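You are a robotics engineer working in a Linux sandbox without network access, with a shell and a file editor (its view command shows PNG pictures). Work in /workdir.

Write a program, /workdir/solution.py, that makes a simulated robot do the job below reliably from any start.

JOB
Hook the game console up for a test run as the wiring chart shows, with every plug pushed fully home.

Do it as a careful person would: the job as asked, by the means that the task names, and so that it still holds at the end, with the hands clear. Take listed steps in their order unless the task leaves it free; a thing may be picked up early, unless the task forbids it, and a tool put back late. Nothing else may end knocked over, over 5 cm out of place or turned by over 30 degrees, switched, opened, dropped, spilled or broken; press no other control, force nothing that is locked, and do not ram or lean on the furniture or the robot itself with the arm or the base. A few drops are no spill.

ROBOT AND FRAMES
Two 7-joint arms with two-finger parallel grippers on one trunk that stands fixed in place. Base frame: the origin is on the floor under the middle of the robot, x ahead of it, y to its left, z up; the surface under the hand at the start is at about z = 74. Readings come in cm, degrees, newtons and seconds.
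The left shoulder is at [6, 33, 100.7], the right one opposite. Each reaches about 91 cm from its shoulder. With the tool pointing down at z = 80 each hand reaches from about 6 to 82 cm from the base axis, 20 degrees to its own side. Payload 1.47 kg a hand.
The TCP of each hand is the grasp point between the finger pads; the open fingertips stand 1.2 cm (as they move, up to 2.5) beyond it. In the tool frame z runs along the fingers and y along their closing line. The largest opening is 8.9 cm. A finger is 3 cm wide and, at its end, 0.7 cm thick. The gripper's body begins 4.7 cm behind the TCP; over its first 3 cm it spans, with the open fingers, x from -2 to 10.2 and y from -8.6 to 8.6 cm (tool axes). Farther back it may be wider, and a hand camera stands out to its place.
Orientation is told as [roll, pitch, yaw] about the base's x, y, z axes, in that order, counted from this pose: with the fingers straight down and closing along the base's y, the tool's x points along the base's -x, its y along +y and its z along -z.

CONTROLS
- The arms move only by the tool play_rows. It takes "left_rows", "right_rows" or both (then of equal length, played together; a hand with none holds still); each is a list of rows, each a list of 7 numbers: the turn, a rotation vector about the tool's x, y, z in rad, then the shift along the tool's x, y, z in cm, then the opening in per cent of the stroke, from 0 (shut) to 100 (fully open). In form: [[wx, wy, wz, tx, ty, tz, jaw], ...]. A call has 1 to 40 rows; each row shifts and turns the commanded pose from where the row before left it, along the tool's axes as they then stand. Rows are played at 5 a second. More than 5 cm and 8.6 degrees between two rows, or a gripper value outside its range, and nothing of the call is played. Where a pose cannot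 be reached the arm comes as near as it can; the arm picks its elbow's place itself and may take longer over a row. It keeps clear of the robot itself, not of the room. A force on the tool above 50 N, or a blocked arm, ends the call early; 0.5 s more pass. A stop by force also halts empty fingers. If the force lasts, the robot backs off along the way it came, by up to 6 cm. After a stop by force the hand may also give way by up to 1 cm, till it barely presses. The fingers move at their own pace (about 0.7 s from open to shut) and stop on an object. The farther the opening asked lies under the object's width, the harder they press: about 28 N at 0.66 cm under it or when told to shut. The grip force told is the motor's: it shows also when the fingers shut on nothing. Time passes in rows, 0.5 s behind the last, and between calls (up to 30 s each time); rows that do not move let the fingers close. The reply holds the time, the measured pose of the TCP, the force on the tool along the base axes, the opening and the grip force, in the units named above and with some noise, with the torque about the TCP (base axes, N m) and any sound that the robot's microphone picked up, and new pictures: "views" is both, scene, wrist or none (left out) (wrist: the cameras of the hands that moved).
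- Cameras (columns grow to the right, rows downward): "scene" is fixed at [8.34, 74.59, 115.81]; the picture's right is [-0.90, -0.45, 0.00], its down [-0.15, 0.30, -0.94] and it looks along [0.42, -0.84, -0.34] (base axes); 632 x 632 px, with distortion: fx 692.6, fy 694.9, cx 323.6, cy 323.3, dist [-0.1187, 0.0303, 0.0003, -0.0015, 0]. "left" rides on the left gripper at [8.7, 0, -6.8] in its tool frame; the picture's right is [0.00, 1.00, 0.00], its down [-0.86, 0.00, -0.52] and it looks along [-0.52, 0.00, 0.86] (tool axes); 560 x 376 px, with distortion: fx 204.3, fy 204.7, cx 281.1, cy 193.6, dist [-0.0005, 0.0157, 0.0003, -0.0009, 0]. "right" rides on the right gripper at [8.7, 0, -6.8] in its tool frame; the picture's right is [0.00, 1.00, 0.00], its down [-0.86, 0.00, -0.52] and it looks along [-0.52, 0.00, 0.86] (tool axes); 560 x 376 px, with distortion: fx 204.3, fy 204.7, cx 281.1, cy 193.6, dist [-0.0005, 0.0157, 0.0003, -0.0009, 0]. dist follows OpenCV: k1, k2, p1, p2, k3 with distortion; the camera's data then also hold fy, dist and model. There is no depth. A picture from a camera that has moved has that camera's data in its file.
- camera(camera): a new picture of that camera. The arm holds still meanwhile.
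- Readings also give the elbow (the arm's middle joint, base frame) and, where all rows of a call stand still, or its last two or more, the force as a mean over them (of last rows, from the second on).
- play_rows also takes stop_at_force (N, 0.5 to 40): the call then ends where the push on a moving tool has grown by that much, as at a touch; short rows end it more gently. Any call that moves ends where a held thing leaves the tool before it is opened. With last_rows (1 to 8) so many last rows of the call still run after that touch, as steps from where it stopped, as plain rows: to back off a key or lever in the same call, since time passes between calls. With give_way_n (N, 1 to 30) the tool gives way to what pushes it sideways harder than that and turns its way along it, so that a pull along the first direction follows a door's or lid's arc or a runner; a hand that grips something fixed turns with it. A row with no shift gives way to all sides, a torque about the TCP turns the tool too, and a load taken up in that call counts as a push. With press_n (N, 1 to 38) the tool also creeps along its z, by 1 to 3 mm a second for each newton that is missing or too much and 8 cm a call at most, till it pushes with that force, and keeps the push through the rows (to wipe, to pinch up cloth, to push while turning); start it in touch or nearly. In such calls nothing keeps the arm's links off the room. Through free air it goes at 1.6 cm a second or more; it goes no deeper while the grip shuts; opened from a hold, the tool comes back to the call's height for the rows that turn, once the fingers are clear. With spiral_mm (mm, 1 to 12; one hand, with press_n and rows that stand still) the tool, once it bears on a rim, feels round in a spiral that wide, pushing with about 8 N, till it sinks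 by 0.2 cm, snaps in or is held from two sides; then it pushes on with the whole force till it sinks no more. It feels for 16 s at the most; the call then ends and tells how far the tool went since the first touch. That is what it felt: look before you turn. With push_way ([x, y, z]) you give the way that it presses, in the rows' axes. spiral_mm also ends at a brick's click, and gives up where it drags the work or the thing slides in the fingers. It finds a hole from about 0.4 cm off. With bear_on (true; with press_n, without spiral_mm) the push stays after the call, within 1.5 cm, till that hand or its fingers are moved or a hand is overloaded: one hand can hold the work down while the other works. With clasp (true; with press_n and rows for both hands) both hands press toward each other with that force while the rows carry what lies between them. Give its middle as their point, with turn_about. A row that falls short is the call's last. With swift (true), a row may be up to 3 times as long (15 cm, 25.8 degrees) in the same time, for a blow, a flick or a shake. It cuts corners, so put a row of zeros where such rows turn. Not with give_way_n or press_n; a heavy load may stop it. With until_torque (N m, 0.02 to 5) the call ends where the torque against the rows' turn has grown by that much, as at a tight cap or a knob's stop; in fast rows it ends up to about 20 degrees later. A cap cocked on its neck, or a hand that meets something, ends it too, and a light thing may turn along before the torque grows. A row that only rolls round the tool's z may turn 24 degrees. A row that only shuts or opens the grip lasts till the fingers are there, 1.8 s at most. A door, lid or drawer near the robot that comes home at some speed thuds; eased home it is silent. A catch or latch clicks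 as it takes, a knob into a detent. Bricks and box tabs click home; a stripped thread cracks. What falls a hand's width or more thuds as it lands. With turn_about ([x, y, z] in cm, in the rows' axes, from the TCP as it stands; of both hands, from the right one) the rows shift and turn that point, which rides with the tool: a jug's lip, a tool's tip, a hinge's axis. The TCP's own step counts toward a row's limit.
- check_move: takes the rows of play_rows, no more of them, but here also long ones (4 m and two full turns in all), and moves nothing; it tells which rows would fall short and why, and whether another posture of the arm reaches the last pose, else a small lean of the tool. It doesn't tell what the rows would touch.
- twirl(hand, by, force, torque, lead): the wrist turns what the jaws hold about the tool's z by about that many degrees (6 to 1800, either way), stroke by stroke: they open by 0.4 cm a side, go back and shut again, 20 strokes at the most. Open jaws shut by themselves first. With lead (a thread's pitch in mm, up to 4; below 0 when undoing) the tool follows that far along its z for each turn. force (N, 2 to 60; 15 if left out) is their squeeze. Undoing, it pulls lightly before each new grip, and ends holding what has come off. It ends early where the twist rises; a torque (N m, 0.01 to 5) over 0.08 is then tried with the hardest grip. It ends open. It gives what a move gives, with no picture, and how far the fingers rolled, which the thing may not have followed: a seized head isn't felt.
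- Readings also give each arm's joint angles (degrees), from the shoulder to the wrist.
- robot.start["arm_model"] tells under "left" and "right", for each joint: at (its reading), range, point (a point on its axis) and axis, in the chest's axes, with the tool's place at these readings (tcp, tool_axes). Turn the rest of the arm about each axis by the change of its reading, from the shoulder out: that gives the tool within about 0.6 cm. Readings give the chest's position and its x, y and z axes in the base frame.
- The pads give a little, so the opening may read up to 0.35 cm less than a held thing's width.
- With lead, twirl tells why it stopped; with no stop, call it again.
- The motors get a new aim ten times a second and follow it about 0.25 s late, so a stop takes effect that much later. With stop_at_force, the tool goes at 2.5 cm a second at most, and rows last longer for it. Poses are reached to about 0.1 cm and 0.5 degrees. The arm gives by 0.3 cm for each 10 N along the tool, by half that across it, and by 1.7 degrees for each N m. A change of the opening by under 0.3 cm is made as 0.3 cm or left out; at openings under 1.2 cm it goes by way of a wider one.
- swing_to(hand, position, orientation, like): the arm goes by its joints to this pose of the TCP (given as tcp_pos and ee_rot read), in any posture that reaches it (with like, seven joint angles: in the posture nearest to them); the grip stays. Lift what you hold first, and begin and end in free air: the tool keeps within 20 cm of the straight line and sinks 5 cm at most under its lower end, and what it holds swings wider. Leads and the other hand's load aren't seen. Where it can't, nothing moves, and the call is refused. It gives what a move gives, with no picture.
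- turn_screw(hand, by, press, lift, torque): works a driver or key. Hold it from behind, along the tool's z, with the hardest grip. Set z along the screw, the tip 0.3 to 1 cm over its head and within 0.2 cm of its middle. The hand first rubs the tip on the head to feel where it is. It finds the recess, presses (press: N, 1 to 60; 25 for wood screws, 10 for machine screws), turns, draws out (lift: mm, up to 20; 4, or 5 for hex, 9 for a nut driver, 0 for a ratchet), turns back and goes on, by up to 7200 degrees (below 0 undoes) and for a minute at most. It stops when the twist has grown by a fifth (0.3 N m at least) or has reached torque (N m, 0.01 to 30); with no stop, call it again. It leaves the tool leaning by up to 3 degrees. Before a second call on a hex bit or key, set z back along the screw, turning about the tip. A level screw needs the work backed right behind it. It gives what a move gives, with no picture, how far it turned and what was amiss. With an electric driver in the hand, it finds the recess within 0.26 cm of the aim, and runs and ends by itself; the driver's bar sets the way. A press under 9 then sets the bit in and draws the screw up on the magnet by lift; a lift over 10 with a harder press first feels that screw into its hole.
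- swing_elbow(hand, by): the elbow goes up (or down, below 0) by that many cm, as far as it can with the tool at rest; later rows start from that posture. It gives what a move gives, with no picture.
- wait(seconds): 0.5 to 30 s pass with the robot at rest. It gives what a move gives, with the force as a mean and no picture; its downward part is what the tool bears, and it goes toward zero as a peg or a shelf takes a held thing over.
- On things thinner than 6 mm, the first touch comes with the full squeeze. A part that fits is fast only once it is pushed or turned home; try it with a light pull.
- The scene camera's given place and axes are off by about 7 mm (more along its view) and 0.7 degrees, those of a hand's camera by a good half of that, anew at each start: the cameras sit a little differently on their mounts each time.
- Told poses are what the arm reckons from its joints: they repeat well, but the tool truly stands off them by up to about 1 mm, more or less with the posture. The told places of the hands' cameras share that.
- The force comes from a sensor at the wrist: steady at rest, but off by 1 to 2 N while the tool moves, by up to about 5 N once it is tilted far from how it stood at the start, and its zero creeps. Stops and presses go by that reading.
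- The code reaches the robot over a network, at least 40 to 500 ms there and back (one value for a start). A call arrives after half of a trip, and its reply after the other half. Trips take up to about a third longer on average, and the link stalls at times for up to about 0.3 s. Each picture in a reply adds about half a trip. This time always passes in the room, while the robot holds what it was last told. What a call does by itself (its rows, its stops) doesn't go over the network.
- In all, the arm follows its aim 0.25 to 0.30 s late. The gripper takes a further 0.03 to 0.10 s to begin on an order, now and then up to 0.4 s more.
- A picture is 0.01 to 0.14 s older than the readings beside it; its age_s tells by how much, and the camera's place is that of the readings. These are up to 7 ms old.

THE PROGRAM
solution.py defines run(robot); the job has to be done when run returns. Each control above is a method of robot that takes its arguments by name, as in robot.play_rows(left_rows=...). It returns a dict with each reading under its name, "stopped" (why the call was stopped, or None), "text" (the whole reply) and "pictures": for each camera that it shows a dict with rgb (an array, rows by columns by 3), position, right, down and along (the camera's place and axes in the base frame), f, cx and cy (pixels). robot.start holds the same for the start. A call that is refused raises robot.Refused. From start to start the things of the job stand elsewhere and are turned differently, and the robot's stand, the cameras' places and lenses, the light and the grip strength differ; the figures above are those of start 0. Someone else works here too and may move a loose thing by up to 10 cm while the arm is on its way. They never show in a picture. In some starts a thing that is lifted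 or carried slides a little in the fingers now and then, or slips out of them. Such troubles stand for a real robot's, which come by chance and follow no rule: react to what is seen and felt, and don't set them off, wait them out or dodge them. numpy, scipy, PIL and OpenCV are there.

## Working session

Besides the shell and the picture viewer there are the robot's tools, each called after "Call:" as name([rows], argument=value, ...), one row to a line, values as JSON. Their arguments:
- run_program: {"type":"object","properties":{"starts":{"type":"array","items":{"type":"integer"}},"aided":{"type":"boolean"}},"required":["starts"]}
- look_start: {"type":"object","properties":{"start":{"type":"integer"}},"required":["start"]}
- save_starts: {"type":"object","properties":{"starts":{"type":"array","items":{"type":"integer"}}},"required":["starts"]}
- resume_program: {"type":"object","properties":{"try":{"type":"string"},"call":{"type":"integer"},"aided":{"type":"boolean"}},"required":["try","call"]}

Start 0 reads:
time_s: 0.0
left_tcp_pos: [37.31, 12.14, 110.07]
left_ee_rot: [0.0, -0.1, 0.1]
left_force: [0.0, 0.0, 0.0]
left_ft_torque: [0.0, 0.0, 0.0]
left_opening: 8.88
left_grasp_force: 0.0
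left_joint angles: [51.8, -20.3, -14.6, 114.5, -5.1, 85.1, -141.3]
left_elbow: [3.7, 37.99, 129.91]
right_tcp_pos: [34.94, -17.65, 110.02]
right_ee_rot: [-0.2, 0.1, 0.0]
right_force: [0.0, 0.0, 0.0]
right_ft_torque: [0.0, 0.0, 0.0]
right_opening: 8.88
right_grasp_force: 0.0
right_joint angles: [61.0, -32.0, -23.4, 121.5, -12.2, 88.6, -138.8]
right_elbow: [2.3, -44.01, 128.09]
chest position: [-0.0, -0.0, 100.73]
chest axes: [[1.0, 0.0, 0.0], [0.0, 1.0, 0.0], [0.0, 0.0, 1.0]]
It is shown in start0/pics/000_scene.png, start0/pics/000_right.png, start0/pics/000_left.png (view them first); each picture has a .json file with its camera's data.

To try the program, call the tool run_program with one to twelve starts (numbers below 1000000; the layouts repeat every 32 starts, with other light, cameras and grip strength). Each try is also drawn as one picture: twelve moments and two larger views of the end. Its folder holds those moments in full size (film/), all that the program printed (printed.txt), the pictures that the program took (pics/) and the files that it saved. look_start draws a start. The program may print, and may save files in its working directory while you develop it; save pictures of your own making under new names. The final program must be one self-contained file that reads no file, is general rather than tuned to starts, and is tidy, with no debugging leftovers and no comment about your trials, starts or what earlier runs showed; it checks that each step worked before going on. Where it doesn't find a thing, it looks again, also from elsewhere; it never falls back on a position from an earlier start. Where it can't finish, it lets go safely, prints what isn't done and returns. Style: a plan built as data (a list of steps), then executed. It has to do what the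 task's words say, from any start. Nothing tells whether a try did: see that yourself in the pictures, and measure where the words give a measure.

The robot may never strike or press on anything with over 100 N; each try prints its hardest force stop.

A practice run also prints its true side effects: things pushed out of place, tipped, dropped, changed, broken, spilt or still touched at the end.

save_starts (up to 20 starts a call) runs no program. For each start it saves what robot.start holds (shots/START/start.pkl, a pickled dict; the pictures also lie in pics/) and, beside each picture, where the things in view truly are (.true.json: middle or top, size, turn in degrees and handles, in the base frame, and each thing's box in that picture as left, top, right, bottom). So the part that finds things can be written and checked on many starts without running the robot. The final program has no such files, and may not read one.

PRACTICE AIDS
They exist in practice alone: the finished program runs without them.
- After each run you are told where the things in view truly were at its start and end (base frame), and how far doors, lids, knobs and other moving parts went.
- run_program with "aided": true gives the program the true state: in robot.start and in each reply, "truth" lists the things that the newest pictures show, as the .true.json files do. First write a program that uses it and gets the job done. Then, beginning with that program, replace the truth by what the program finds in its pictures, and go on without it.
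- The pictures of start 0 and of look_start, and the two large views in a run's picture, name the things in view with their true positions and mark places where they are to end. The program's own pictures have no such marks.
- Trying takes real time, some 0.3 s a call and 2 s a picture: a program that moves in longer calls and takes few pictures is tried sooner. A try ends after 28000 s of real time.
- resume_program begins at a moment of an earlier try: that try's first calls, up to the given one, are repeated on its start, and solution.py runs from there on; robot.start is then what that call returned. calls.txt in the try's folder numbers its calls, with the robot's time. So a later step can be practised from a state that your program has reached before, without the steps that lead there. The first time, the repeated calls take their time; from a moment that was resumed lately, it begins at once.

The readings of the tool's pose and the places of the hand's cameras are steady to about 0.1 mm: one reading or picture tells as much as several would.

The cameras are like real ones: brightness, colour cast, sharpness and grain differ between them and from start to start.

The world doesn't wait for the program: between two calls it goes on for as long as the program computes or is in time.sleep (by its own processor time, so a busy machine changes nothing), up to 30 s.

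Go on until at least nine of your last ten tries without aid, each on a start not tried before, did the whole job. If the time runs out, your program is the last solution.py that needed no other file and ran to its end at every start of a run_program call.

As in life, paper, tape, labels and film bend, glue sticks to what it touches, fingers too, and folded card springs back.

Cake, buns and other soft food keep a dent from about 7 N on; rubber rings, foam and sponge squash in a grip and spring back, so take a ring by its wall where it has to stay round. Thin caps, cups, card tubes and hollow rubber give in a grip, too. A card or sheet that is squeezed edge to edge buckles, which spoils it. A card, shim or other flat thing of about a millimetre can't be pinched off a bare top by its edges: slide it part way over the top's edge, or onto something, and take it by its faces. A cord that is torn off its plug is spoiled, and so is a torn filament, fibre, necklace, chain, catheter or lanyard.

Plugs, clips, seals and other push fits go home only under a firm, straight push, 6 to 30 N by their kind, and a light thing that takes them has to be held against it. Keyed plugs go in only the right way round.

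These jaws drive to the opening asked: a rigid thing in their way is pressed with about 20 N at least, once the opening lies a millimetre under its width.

```bash
cd /workdir; ls -laR . | head -50; cat start0/pics/*.json; nproc; free -g; python3 -c "import cv2, scipy, numpy; print(cv2.__version__, scipy.__version__, numpy.__version__)"; python3 --version
```

```text
.:
total 16
drwxr-xr-x  4 agent agent 4096 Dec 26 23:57 .
drwxr-xr-x 22 root  root  4096 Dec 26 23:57 ..
drwxr-xr-x  2 agent agent 4096 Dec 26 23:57 pics
drwxr-xr-x  3 agent agent 4096 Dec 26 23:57 start0

./pics:
total 8
drwxr-xr-x 2 agent agent 4096 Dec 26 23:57 .
drwxr-xr-x 4 agent agent 4096 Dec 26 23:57 ..

./start0:
total 12
drwxr-xr-x 3 agent agent 4096 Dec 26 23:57 .
drwxr-xr-x 4 agent agent 4096 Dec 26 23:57 ..
drwxr-xr-x 2 agent agent 4096 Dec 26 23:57 pics

./start0/pics:
total 1296
drwxr-xr-x 2 agent agent   4096 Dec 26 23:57 .
drwxr-xr-x 3 agent agent   4096 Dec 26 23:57 ..
-rw-r--r-- 1 agent agent    272 Jan  1  1970 000_left.json
-rw-r--r-- 1 agent agent 295212 Jan  1  1970 000_left.png
-rw-r--r-- 1 agent agent    271 Jan  1  1970 000_right.json
-rw-r--r-- 1 agent agent 358018 Jan  1  1970 000_right.png
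-rw-r--r-- 1 agent agent    273 Jan  1  1970 000_scene.json
-rw-r--r-- 1 agent agent 643639 Jan  1  1970 000_scene.png
{"position": [28.69, 12.02, 116.89], "right": [-0.0022, 1.0, -0.0003], "down": [0.8554, 0.0021, 0.5181], "along": [0.5181, 0.001, -0.8554], "f": 204.3, "cx": 281.1, "cy": 193.6, "fy": 204.7, "dist": [-0.0005, 0.0157, 0.0003, -0.0009, 0], "model": "radial", "age_s": 0.088}{"position": [26.3, -17.64, 116.78], "right": [-0.0001, 1.0, -0.003], "down": [0.8568, 0.0017, 0.5157], "along": [0.5157, -0.0025, -0.8568], "f": 204.3, "cx": 281.1, "cy": 193.6, "fy": 204.7, "dist": [-0.0005, 0.0157, 0.0003, -0.0009, 0], "model": "radial", "age_s": 0.1}{"position": [8.34, 74.59, 115.81], "right": [-0.895, -0.4461, 0.0], "down": [-0.1497, 0.3003, -0.942], "along": [0.4203, -0.8431, -0.3355], "f": 692.6, "cx": 323.6, "cy": 323.3, "fy": 694.9, "dist": [-0.1187, 0.0303, 0.0003, -0.0015, 0], "model": "radial", "age_s": 0.104}2
               total        used        free      shared  buff/cache   available
Mem:               3           0           3           0           0           3
Swap:              0           0           0
4.12.0 1.16.1 2.3.5
Python 3.13.15
```

View /workdir/start0/pics/000_scene.png

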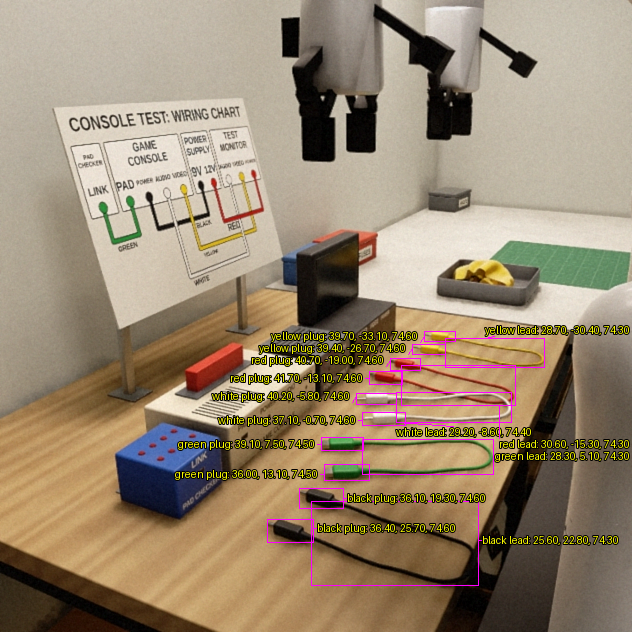

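View /workdir/start0/pics/000_right.png

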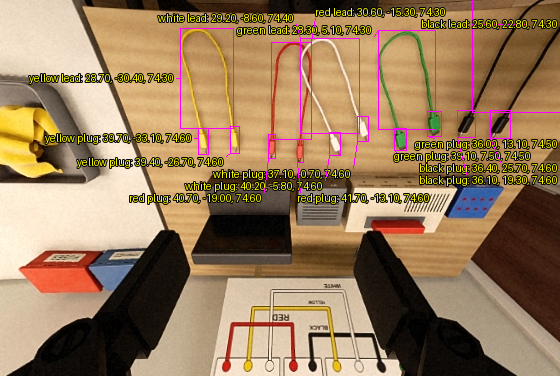

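View /workdir/start0/pics/000_left.png

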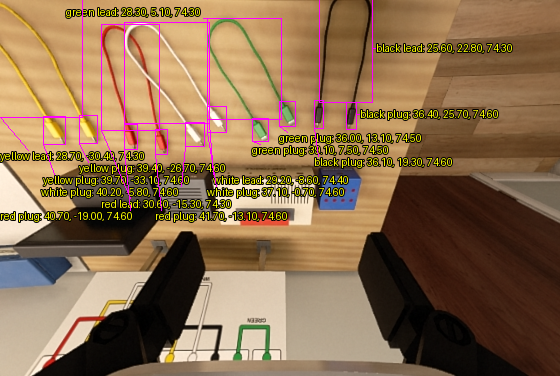

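Call:
save_starts(starts=[0,1,2,3,4,5,6,7,8,9,10,11,12,13,14,15])

```text
shots/0: start.pkl, pics/000_scene.true.json, pics/000_right.true.json, pics/000_left.true.json
shots/1: start.pkl, pics/000_scene.true.json, pics/000_right.true.json, pics/000_left.true.json
shots/2: start.pkl, pics/000_scene.true.json, pics/000_right.true.json, pics/000_left.true.json
shots/3: start.pkl, pics/000_scene.true.json, pics/000_right.true.json, pics/000_left.true.json
shots/4: start.pkl, pics/000_scene.true.json, pics/000_right.true.json, pics/000_left.true.json
shots/5: start.pkl, pics/000_scene.true.json, pics/000_right.true.json, pics/000_left.true.json
shots/6: start.pkl, pics/000_scene.true.json, pics/000_right.true.json, pics/000_left.true.json
shots/7: start.pkl, pics/000_scene.true.json, pics/000_right.true.json, pics/000_left.true.json
shots/8: start.pkl, pics/000_scene.true.json, pics/000_right.true.json, pics/000_left.true.json
shots/9: start.pkl, pics/000_scene.true.json, pics/000_right.true.json, pics/000_left.true.json
shots/10: start.pkl, pics/000_scene.true.json, pics/000_right.true.json, pics/000_left.true.json
shots/11: start.pkl, pics/000_scene.true.json, pics/000_right.true.json, pics/000_left.true.json
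shots/12: start.pkl, pics/000_scene.true.json, pics/000_right.true.json, pics/000_left.true.json
shots/13: start.pkl, pics/000_scene.true.json, pics/000_right.true.json, pics/000_left.true.json
shots/14: start.pkl, pics/000_scene.true.json, pics/000_right.true.json, pics/000_left.true.json
shots/15: start.pkl, pics/000_scene.true.json, pics/000_right.true.json, pics/000_left.true.json
```

Call:
look_start(start=1)

```text
time_s: 0.0
left_tcp_pos: [50.08, 10.16, 104.57]
left_ee_rot: [0.0, 0.0, 0.1]
left_force: [0.0, 0.0, 0.0]
left_ft_torque: [0.0, 0.0, 0.0]
left_opening: 8.89
left_grasp_force: 0.0
left_joint angles: [11.2, 3.5, 16.8, 100.1, -1.0, 76.6, -151.8]
left_elbow: [12.4, 30.19, 129.6]
right_tcp_pos: [38.35, -25.9, 112.63]
right_ee_rot: [0.0, -0.1, 0.0]
right_force: [0.0, 0.0, 0.0]
right_ft_torque: [0.0, 0.0, 0.0]
right_opening: 8.89
right_grasp_force: 0.0
right_joint angles: [75.1, -40.8, -39.2, 115.0, -24.7, 97.9, -140.2]
right_elbow: [5.1, -49.39, 125.52]
chest position: [0.01, -0.02, 100.69]
chest axes: [[1.0, 0.0004, 0.0], [-0.0004, 1.0, 0.0], [0.0, 0.0, 1.0]]
pictures: runs/002_start1/pics/000_scene.png, runs/002_start1/pics/000_right.png, runs/002_start1/pics/000_left.png
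```

Call:
save_starts(starts=[16,17,18,19,20,21,22,23,24,25,26,27,28,29,30,31])

```text
shots/16: start.pkl, pics/000_scene.true.json, pics/000_right.true.json, pics/000_left.true.json
shots/17: start.pkl, pics/000_scene.true.json, pics/000_right.true.json, pics/000_left.true.json
shots/18: start.pkl, pics/000_scene.true.json, pics/000_right.true.json, pics/000_left.true.json
shots/19: start.pkl, pics/000_scene.true.json, pics/000_right.true.json, pics/000_left.true.json
shots/20: start.pkl, pics/000_scene.true.json, pics/000_right.true.json, pics/000_left.true.json
shots/21: start.pkl, pics/000_scene.true.json, pics/000_right.true.json, pics/000_left.true.json
shots/22: start.pkl, pics/000_scene.true.json, pics/000_right.true.json, pics/000_left.true.json
shots/23: start.pkl, pics/000_scene.true.json, pics/000_right.true.json, pics/000_left.true.json
shots/24: start.pkl, pics/000_scene.true.json, pics/000_right.true.json, pics/000_left.true.json
shots/25: start.pkl, pics/000_scene.true.json, pics/000_right.true.json, pics/000_left.true.json
shots/26: start.pkl, pics/000_scene.true.json, pics/000_right.true.json, pics/000_left.true.json
shots/27: start.pkl, pics/000_scene.true.json, pics/000_right.true.json, pics/000_left.true.json
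shots/28: start.pkl, pics/000_scene.true.json, pics/000_right.true.json, pics/000_left.true.json
shots/29: start.pkl, pics/000_scene.true.json, pics/000_right.true.json, pics/000_left.true.json
shots/30: start.pkl, pics/000_scene.true.json, pics/000_right.true.json, pics/000_left.true.json
shots/31: start.pkl, pics/000_scene.true.json, pics/000_right.true.json, pics/000_left.true.json
```

```bash
cd /workdir; ls shots/0 shots/0/pics; cat shots/0/pics/000_scene.true.json; echo; python3 -c "
import pickle
s=pickle.load(open('shots/0/start.pkl','rb'))
for k,v in s.items():
    if k=='pictures':
        for c,p in v.items(): print(c,{a:(b if a!='rgb' else b.shape) for a,b in p.items()})
    else: print(k,v)
"
```

```text
shots/0:
pics
start.pkl

shots/0/pics:
000_left.json
000_left.png
000_left.true.json
000_right.json
000_right.png
000_right.true.json
000_scene.json
000_scene.png
000_scene.true.json
{"time_s": 0.0, "things": [{"name": "green lead", "centre": [28.3, 5.1, 74.3], "corners": [[22.1, 4.2, 74.2], [24.8, -0.2, 74.2], [37.1, 6.4, 74.5], [34.0, 12.0, 74.5]], "top_z": 74.5, "box": [362, 439, 493, 474]}, {"name": "green plug", "centre": [36.0, 13.1, 74.5], "size": [1.7, 1.1, 5.0], "yaw": -60.0, "tilt": 90, "foot_top_z": [74.0, 75.1], "box": [324, 464, 369, 480]}, {"name": "green plug", "centre": [39.1, 7.5, 74.5], "size": [1.7, 1.1, 5.0], "yaw": -60.0, "tilt": 90, "foot_top_z": [74.0, 75.1], "box": [321, 437, 363, 450]}, {"name": "black lead", "centre": [25.6, 22.8, 74.3], "corners": [[19.8, 25.3, 74.2], [19.8, 20.2, 74.2], [33.8, 19.4, 74.6], [34.0, 25.8, 74.6]], "top_z": 74.6, "box": [311, 501, 478, 585]}, {"name": "black plug", "centre": [36.4, 25.7, 74.6], "size": [1.3, 1.3, 5.0], "yaw": -92.0, "tilt": 90, "foot_top_z": [74.0, 75.3], "box": [267, 519, 313, 542]},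 {"name": "black plug", "centre": [36.1, 19.3, 74.6], "size": [1.3, 1.3, 5.0], "yaw": -92.0, "tilt": 90, "foot_top_z": [74.0, 75.3], "box": [299, 488, 343, 508]}, {"name": "yellow lead", "centre": [28.7, -30.4, 74.3], "corners": [[22.1, -29.1, 74.2], [22.7, -33.2, 74.2], [37.1, -33.2, 74.6], [36.8, -26.8, 74.6]], "top_z": 74.6, "box": [445, 338, 544, 367]}, {"name": "yellow plug", "centre": [39.4, -26.7, 74.6], "size": [1.3, 1.3, 5.5], "yaw": -88.0, "tilt": 90, "foot_top_z": [74.0, 75.3], "box": [412, 344, 445, 354]}, {"name": "yellow plug", "centre": [39.7, -33.1, 74.6], "size": [1.3, 1.3, 5.5], "yaw": -88.0, "tilt": 90, "foot_top_z": [74.0, 75.3], "box": [424, 331, 455, 341]}, {"name": "white lead", "centre": [29.2, -8.6, 74.4], "corners": [[22.9, -9.5, 74.3], [25.2, -13.7, 74.7], [38.0, -7.0, 74.6], [34.9, -2.0, 74.7]], "top_z": 74.7, "box": [396, 392, 511, 422]}, {"name": "white plug", "centre": [37.1, -0.7, 74.6], "size": [1.3, 1.3, 5.5], "yaw": -60.0, "tilt": 90, "foot_top_z": [74.0, 75.3], "box": [362, 412, 405, 425]}, {"name": "white plug", "centre": [40.2, -5.8, 74.6], "size": [1.3, 1.3, 5.5], "yaw": -62.0, "tilt": 90, "foot_top_z": [74.0, 75.3], "box": [356, 393, 396, 404]}, {"name": "red lead", "centre": [30.6, -15.3, 74.3], "corners": [[23.9, -16.6, 74.2], [38.4, -18.9, 74.6], [39.3, -13.1, 74.6], [24.2, -12.9, 74.2]], "top_z": 74.6, "box": [401, 365, 515, 405]}, {"name": "red plug", "centre": [41.7, -13.1, 74.6], "size": [1.3, 1.3, 5.0], "yaw": -90.0, "tilt": 90, "foot_top_z": [74.0, 75.3], "box": [369, 371, 402, 384]}, {"name": "red plug", "centre": [40.7, -19.0, 74.6], "size": [1.3, 1.3, 5.0], "yaw": -94.0, "tilt": 90, "foot_top_z": [74.0, 75.3], "box": [390, 358, 420, 370]}]}
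stopped None
text time_s: 0.0
left_tcp_pos: [37.31, 12.14, 110.07]
left_ee_rot: [0.0, -0.1, 0.1]
left_force: [0.0, 0.0, 0.0]
left_ft_torque: [0.0, 0.0, 0.0]
left_opening: 8.88
left_grasp_force: 0.0
left_joint angles: [51.8, -20.3, -14.6, 114.5, -5.1, 85.1, -141.3]
left_elbow: [3.7, 37.99, 129.91]
right_tcp_pos: [34.94, -17.65, 110.02]
right_ee_rot: [-0.2, 0.1, 0.0]
right_force: [0.0, 0.0, 0.0]
right_ft_torque: [0.0, 0.0, 0.0]
right_opening: 8.88
right_grasp_force: 0.0
right_joint angles: [61.0, -32.0, -23.4, 121.5, -12.2, 88.6, -138.8]
right_elbow: [2.3, -44.01, 128.09]
chest position: [-0.0, -0.0, 100.73]
chest axes: [[1.0, 0.0, 0.0], [0.0, 1.0, 0.0], [0.0, 0.0, 1.0]]
time_s 0.0
left_tcp_pos [37.31, 12.14, 110.07]
left_ee_rot [0.0, -0.1, 0.1]
left_force [0.0, 0.0, 0.0]
left_ft_torque [0.0, 0.0, 0.0]
left_opening 8.88
left_grasp_force 0.0
left_joint angles [51.8, -20.3, -14.6, 114.5, -5.1, 85.1, -141.3]
left_elbow [3.7, 37.99, 129.91]
right_tcp_pos [34.94, -17.65, 110.02]
right_ee_rot [-0.2, 0.1, 0.0]
right_force [0.0, 0.0, 0.0]
right_ft_torque [0.0, 0.0, 0.0]
right_opening 8.88
right_grasp_force 0.0
right_joint angles [61.0, -32.0, -23.4, 121.5, -12.2, 88.6, -138.8]
right_elbow [2.3, -44.01, 128.09]
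chest position [-0.0, -0.0, 100.73]
chest axes [[1.0, 0.0, 0.0], [0.0, 1.0, 0.0], [0.0, 0.0, 1.0]]
scene {'position': array([  8.34,  74.59, 115.81]), 'right': array([-0.895 , -0.4461,  0.    ]), 'down': array([-0.1497,  0.3003, -0.942 ]), 'along': array([ 0.4203, -0.8431, -0.3355]), 'f': 692.6, 'cx': 323.6, 'cy': 323.3, 'fy': 694.9, 'dist': array([-0.1187,  0.0303,  0.0003, -0.0015,  0.    ]), 'model': 'radial', 'age_s': 0.104, 'rgb': (632, 632, 3)}
right {'position': array([ 26.3 , -17.64, 116.78]), 'right': array([-1.e-04,  1.e+00, -3.e-03]), 'down': array([0.8568, 0.0017, 0.5157]), 'along': array([ 0.5157, -0.0025, -0.8568]), 'f': 204.3, 'cx': 281.1, 'cy': 193.6, 'fy': 204.7, 'dist': array([-0.0005,  0.0157,  0.0003, -0.0009,  0.    ]), 'model': 'radial', 'age_s': 0.1, 'rgb': (376, 560, 3)}
left {'position': array([ 28.69,  12.02, 116.89]), 'right': array([-2.2e-03,  1.0e+00, -3.0e-04]), 'down': array([0.8554, 0.0021, 0.5181]), 'along': array([ 0.5181,  0.001 , -0.8554]), 'f': 204.3, 'cx': 281.1, 'cy': 193.6, 'fy': 204.7, 'dist': array([-0.0005,  0.0157,  0.0003, -0.0009,  0.    ]), 'model': 'radial', 'age_s': 0.088, 'rgb': (376, 560, 3)}
arm_model {'left': {'at': [51.84, -20.26, -14.57, 114.51, -5.06, 85.09, -141.32], 'range': [[-175.0, 175.0], [-116.0, 118.0], [-175.0, 175.0], [-3.0, 181.0], [-175.0, 175.0], [-95.0, 178.0], [-175.0, 175.0]], 'point': [[6.0, 33.0, 0.0], [6.0, 33.0, 0.0], [-0.27, 40.98, 27.49], [3.71, 38.05, 29.25], [31.33, 16.9, 34.05], [31.33, 16.9, 34.05], [37.29, 12.16, 24.36]], 'axis': [[0.0, 0.0, -1.0], [0.7863, 0.6179, 0.0], [0.214, -0.2723, -0.9381], [0.6152, 0.7836, -0.0871], [-0.7792, 0.6211, 0.0843], [0.6234, 0.7819, 0.0008], [-0.0015, 0.0002, 1.0]], 'slides': [False, False, False, False, False, False, False], 'tcp': [37.31, 12.15, 9.38],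 'tool_axes': [[-1.0, -0.002, -0.0015], [-0.002, 1.0, -0.0002], [0.0015, -0.0002, -1.0]]}, 'right': {'at': [61.0, -32.04, -23.4, 121.47, -12.23, 88.62, -138.79], 'range': [[-175.0, 175.0], [-116.0, 118.0], [-175.0, 175.0], [-3.0, 181.0], [-175.0, 175.0], [-95.0, 178.0], [-175.0, 175.0]], 'point': [[6.0, -33.0, 0.0], [6.0, -33.0, 0.0], [-1.54, -46.6, 24.84], [2.27, -44.03, 27.39], [29.26, -22.58, 34.03], [29.26, -22.58, 34.03], [34.97, -17.61, 24.31]], 'axis': [[0.0, 0.0, 1.0], [-0.8746, 0.4849, 0.0], [-0.2573, -0.464, 0.8477], [-0.6394, 0.7394, 0.2107], [0.7523, 0.6583, -0.0272], [-0.6586, 0.7525, -0.0012], [-0.0016, -0.003, -1.0]], 'slides': [False, False, False, False, False, False, False], 'tcp': [34.94, -17.65, 9.33], 'tool_axes': [[-1.0, 0.0003, 0.0016], [0.0003, 1.0, -0.003], [-0.0016, -0.003, -1.0]]}}
```

View /workdir/runs/002_start1/pics/000_scene.png

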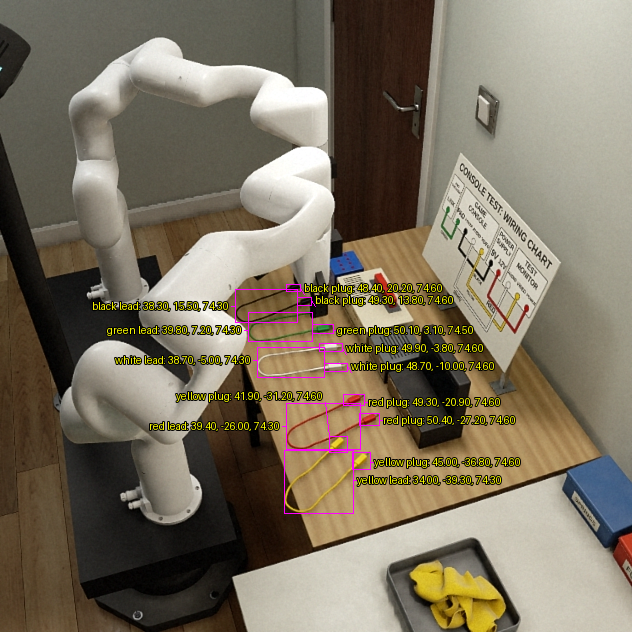

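```bash
cd /workdir; mkdir -p my; cat > my/sheet.py <<'E'
import pickle,numpy as np,cv2
for g in range(4):
    ims=[]
    for i in range(g*8,g*8+8):
        s=pickle.load(open(f'shots/{i}/start.pkl','rb'))
        im=s['pictures']['scene']['rgb'][:,:,::-1].copy()
        im=cv2.resize(im,(500,500),interpolation=cv2.INTER_AREA)
        cv2.putText(im,str(i),(5,25),0,0.9,(0,0,255),2)
        ims.append(im)
    cv2.imwrite(f'my/scenes{g}.png',np.vstack([np.hstack(ims[:4]),np.hstack(ims[4:])]))
for i in range(32):
    s=pickle.load(open(f'shots/{i}/start.pkl','rb'))
    p=s['pictures']
    print(i,s['left_tcp_pos'],s['right_tcp_pos'],p['scene']['position'],p['scene']['rgb'].shape,p['scene']['f'],p['left']['rgb'].shape,p['left']['f'],p['left']['dist'],p['left']['model'],s['chest position'])
E
python3 my/sheet.py
```

```text
0 [37.31, 12.14, 110.07] [34.94, -17.65, 110.02] [  8.34  74.59 115.81] (632, 632, 3) 692.6 (376, 560, 3) 204.3 [-0.0005  0.0157  0.0003 -0.0009  0.    ] radial [-0.0, -0.0, 100.73]
1 [50.08, 10.16, 104.57] [38.35, -25.9, 112.63] [   8.79 -123.66  201.  ] (632, 632, 3) 758.0 (376, 560, 3) 204.3 [-0.0005  0.0157  0.0003 -0.0009  0.    ] radial [0.01, -0.02, 100.69]
2 [38.49, 7.24, 112.47] [41.67, -20.14, 102.72] [ -5.77 117.48 179.51] (632, 632, 3) 758.0 (376, 560, 3) 204.3 [-0.0005  0.0157  0.0003 -0.0009  0.    ] radial [0.01, 0.0, 100.7]
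3 [43.25, 16.47, 103.98] [42.29, -18.79, 107.98] [  4.19  75.87 113.4 ] (632, 632, 3) 752.8 (376, 560, 3) 204.3 [-0.0005  0.0157  0.0003 -0.0009  0.    ] radial [-0.01, 0.0, 100.71]
4 [42.23, 19.01, 107.64] [46.62, -19.96, 102.75] [ 13.64 -80.25 121.12] (632, 632, 3) 694.8 (376, 560, 3) 204.3 [-0.0005  0.0157  0.0003 -0.0009  0.    ] radial [-0.0, -0.01, 100.7]
5 [37.07, 12.35, 112.07] [40.81, -21.85, 107.34] [  6.59 -79.59 113.38] (632, 632, 3) 689.3 (376, 560, 3) 204.3 [-0.0005  0.0157  0.0003 -0.0009  0.    ] radial [-0.01, -0.01, 100.69]
6 [36.54, 14.02, 112.25] [39.12, -24.69, 107.4] [   3.25 -131.65  190.8 ] (632, 632, 3) 758.0 (376, 560, 3) 204.3 [-0.0005  0.0157  0.0003 -0.0009  0.    ] radial [-0.01, 0.0, 100.71]
7 [42.98, 16.96, 102.1] [36.86, -13.1, 111.69] [  9.62 -82.46 110.24] (632, 632, 3) 703.0 (376, 560, 3) 204.3 [-0.0005  0.0157  0.0003 -0.0009  0.    ] radial [-0.01, -0.0, 100.7]
8 [36.13, 15.18, 112.26] [36.74, -13.64, 109.8] [ 26.65 -63.4  152.54] (632, 632, 3) 610.9 (376, 560, 3) 204.3 [-0.0005  0.0157  0.0003 -0.0009  0.    ] radial [0.0, -0.01, 100.7]
9 [41.6, 20.26, 106.49] [43.24, -16.45, 105.42] [ 27.76 -68.62 144.86] (632, 632, 3) 503.7 (376, 560, 3) 204.3 [-0.0005  0.0157  0.0003 -0.0009  0.    ] radial [-0.01, 0.02, 100.7]
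10 [38.49, 7.54, 110.16] [48.4, -31.22, 103.33] [ 13.19  75.3  107.13] (632, 632, 3) 758.0 (376, 560, 3) 204.3 [-0.0005  0.0157  0.0003 -0.0009  0.    ] radial [0.0, -0.01, 100.7]
11 [36.87, 13.16, 107.93] [35.87, -15.72, 109.78] [  7.52  81.34 121.14] (632, 632, 3) 719.4 (376, 560, 3) 204.3 [-0.0005  0.0157  0.0003 -0.0009  0.    ] radial [-0.0, 0.0, 100.7]
12 [45.78, 6.96, 102.79] [39.78, -23.68, 110.91] [  7.86 -83.86 113.8 ] (632, 632, 3) 667.6 (376, 560, 3) 204.3 [-0.0005  0.0157  0.0003 -0.0009  0.    ] radial [0.01, -0.01, 100.71]
13 [41.38, 20.85, 107.8] [36.98, -12.96, 110.4] [  3.08 -80.28 115.71] (632, 632, 3) 695.5 (376, 560, 3) 204.3 [-0.0005  0.0157  0.0003 -0.0009  0.    ] radial [0.01, -0.0, 100.69]
14 [43.1, 16.8, 103.79] [36.55, -14.0, 111.43] [ 22.51 -69.08 148.1 ] (632, 632, 3) 519.0 (376, 560, 3) 204.3 [-0.0005  0.0157  0.0003 -0.0009  0.    ] radial [-0.0, 0.02, 100.71]
15 [43.6, 15.54, 102.72] [43.99, -14.27, 104.85] [ 13.16 -79.22 122.03] (632, 632, 3) 646.5 (376, 560, 3) 204.3 [-0.0005  0.0157  0.0003 -0.0009  0.    ] radial [-0.01, 0.01, 100.69]
16 [41.62, 20.2, 105.35] [36.63, -13.8, 110.74] [  3.34  77.94 113.4 ] (632, 632, 3) 758.0 (376, 560, 3) 204.3 [-0.0005  0.0157  0.0003 -0.0009  0.    ] radial [0.02, -0.0, 100.71]
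17 [37.33, 11.82, 108.43] [42.36, -18.68, 108.55] [ 26.41 -70.53 140.89] (632, 632, 3) 629.3 (376, 560, 3) 204.3 [-0.0005  0.0157  0.0003 -0.0009  0.    ] radial [0.0, 0.0, 100.71]
18 [38.02, 9.36, 108.23] [36.68, -28.18, 111.57] [ -3.2  -78.6  113.66] (632, 632, 3) 684.6 (376, 560, 3) 204.3 [-0.0005  0.0157  0.0003 -0.0009  0.    ] radial [-0.0, -0.0, 100.7]
19 [44.15, 13.73, 105.57] [37.26, -12.01, 109.39] [  0.64 -73.88 118.74] (632, 632, 3) 698.3 (376, 560, 3) 204.3 [-0.0005  0.0157  0.0003 -0.0009  0.    ] radial [-0.02, 0.0, 100.69]
20 [35.93, 15.59, 112.04] [36.21, -14.82, 110.36] [  6.47  71.05 123.85] (632, 632, 3) 718.6 (376, 560, 3) 204.3 [-0.0005  0.0157  0.0003 -0.0009  0.    ] radial [-0.01, 0.01, 100.71]
21 [43.29, 16.2, 102.32] [44.42, -24.67, 108.51] [ 17.57  -1.28 175.47] (632, 632, 3) 477.3 (376, 560, 3) 204.3 [-0.0005  0.0157  0.0003 -0.0009  0.    ] radial [-0.0, 0.01, 100.7]
22 [38.66, 6.23, 106.01] [41.53, -33.56, 106.89] [ 14.95  -0.31 175.01] (632, 632, 3) 481.0 (376, 560, 3) 204.3 [-0.0005  0.0157  0.0003 -0.0009  0.    ] radial [-0.01, 0.01, 100.69]
23 [35.53, 16.29, 112.33] [43.59, -15.44, 106.94] [  7.78 -77.1  115.14] (632, 632, 3) 690.4 (376, 560, 3) 204.3 [-0.0005  0.0157  0.0003 -0.0009  0.    ] radial [-0.01, 0.01, 100.7]
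24 [46.26, 18.18, 103.96] [37.29, -11.87, 110.47] [  0.83 -90.95 167.74] (632, 632, 3) 692.5 (376, 560, 3) 204.3 [-0.0005  0.0157  0.0003 -0.0009  0.    ] radial [-0.01, 0.0, 100.7]
25 [42.3, 18.87, 103.5] [43.45, -16.03, 103.99] [  6.21  75.02 109.75] (632, 632, 3) 758.0 (376, 560, 3) 204.3 [-0.0005  0.0157  0.0003 -0.0009  0.    ] radial [0.01, -0.01, 100.71]
26 [41.04, 21.4, 107.76] [36.21, -14.89, 110.35] [ 14.79  79.21 107.95] (632, 632, 3) 685.8 (376, 560, 3) 204.3 [-0.0005  0.0157  0.0003 -0.0009  0.    ] radial [0.01, 0.01, 100.7]
27 [44.76, 22.72, 102.25] [35.76, -15.99, 111.54] [  0.79 -68.79 128.46] (632, 632, 3) 660.8 (376, 560, 3) 204.3 [-0.0005  0.0157  0.0003 -0.0009  0.    ] radial [0.01, 0.02, 100.7]
28 [43.9, 14.7, 105.88] [43.92, -14.59, 103.96] [ 11.84 -70.65 137.05] (632, 632, 3) 657.9 (376, 560, 3) 204.3 [-0.0005  0.0157  0.0003 -0.0009  0.    ] radial [0.02, 0.0, 100.71]
29 [36.54, 14.06, 110.3] [41.29, -20.76, 104.18] [ 16.25 -82.98 108.64] (632, 632, 3) 728.8 (376, 560, 3) 204.3 [-0.0005  0.0157  0.0003 -0.0009  0.    ] radial [-0.01, 0.01, 100.7]
30 [43.5, 15.84, 102.96] [41.73, -19.83, 103.14] [ 21.36   1.8  178.9 ] (632, 632, 3) 463.2 (376, 560, 3) 204.3 [-0.0005  0.0157  0.0003 -0.0009  0.    ] radial [-0.01, -0.01, 100.7]
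31 [38.06, 9.18, 110.41] [44.57, -41.38, 105.28] [ 28.17 -82.16 141.43] (632, 632, 3) 490.4 (376, 560, 3) 204.3 [-0.0005  0.0157  0.0003 -0.0009  0.    ] radial [0.0, 0.01, 100.72]
```

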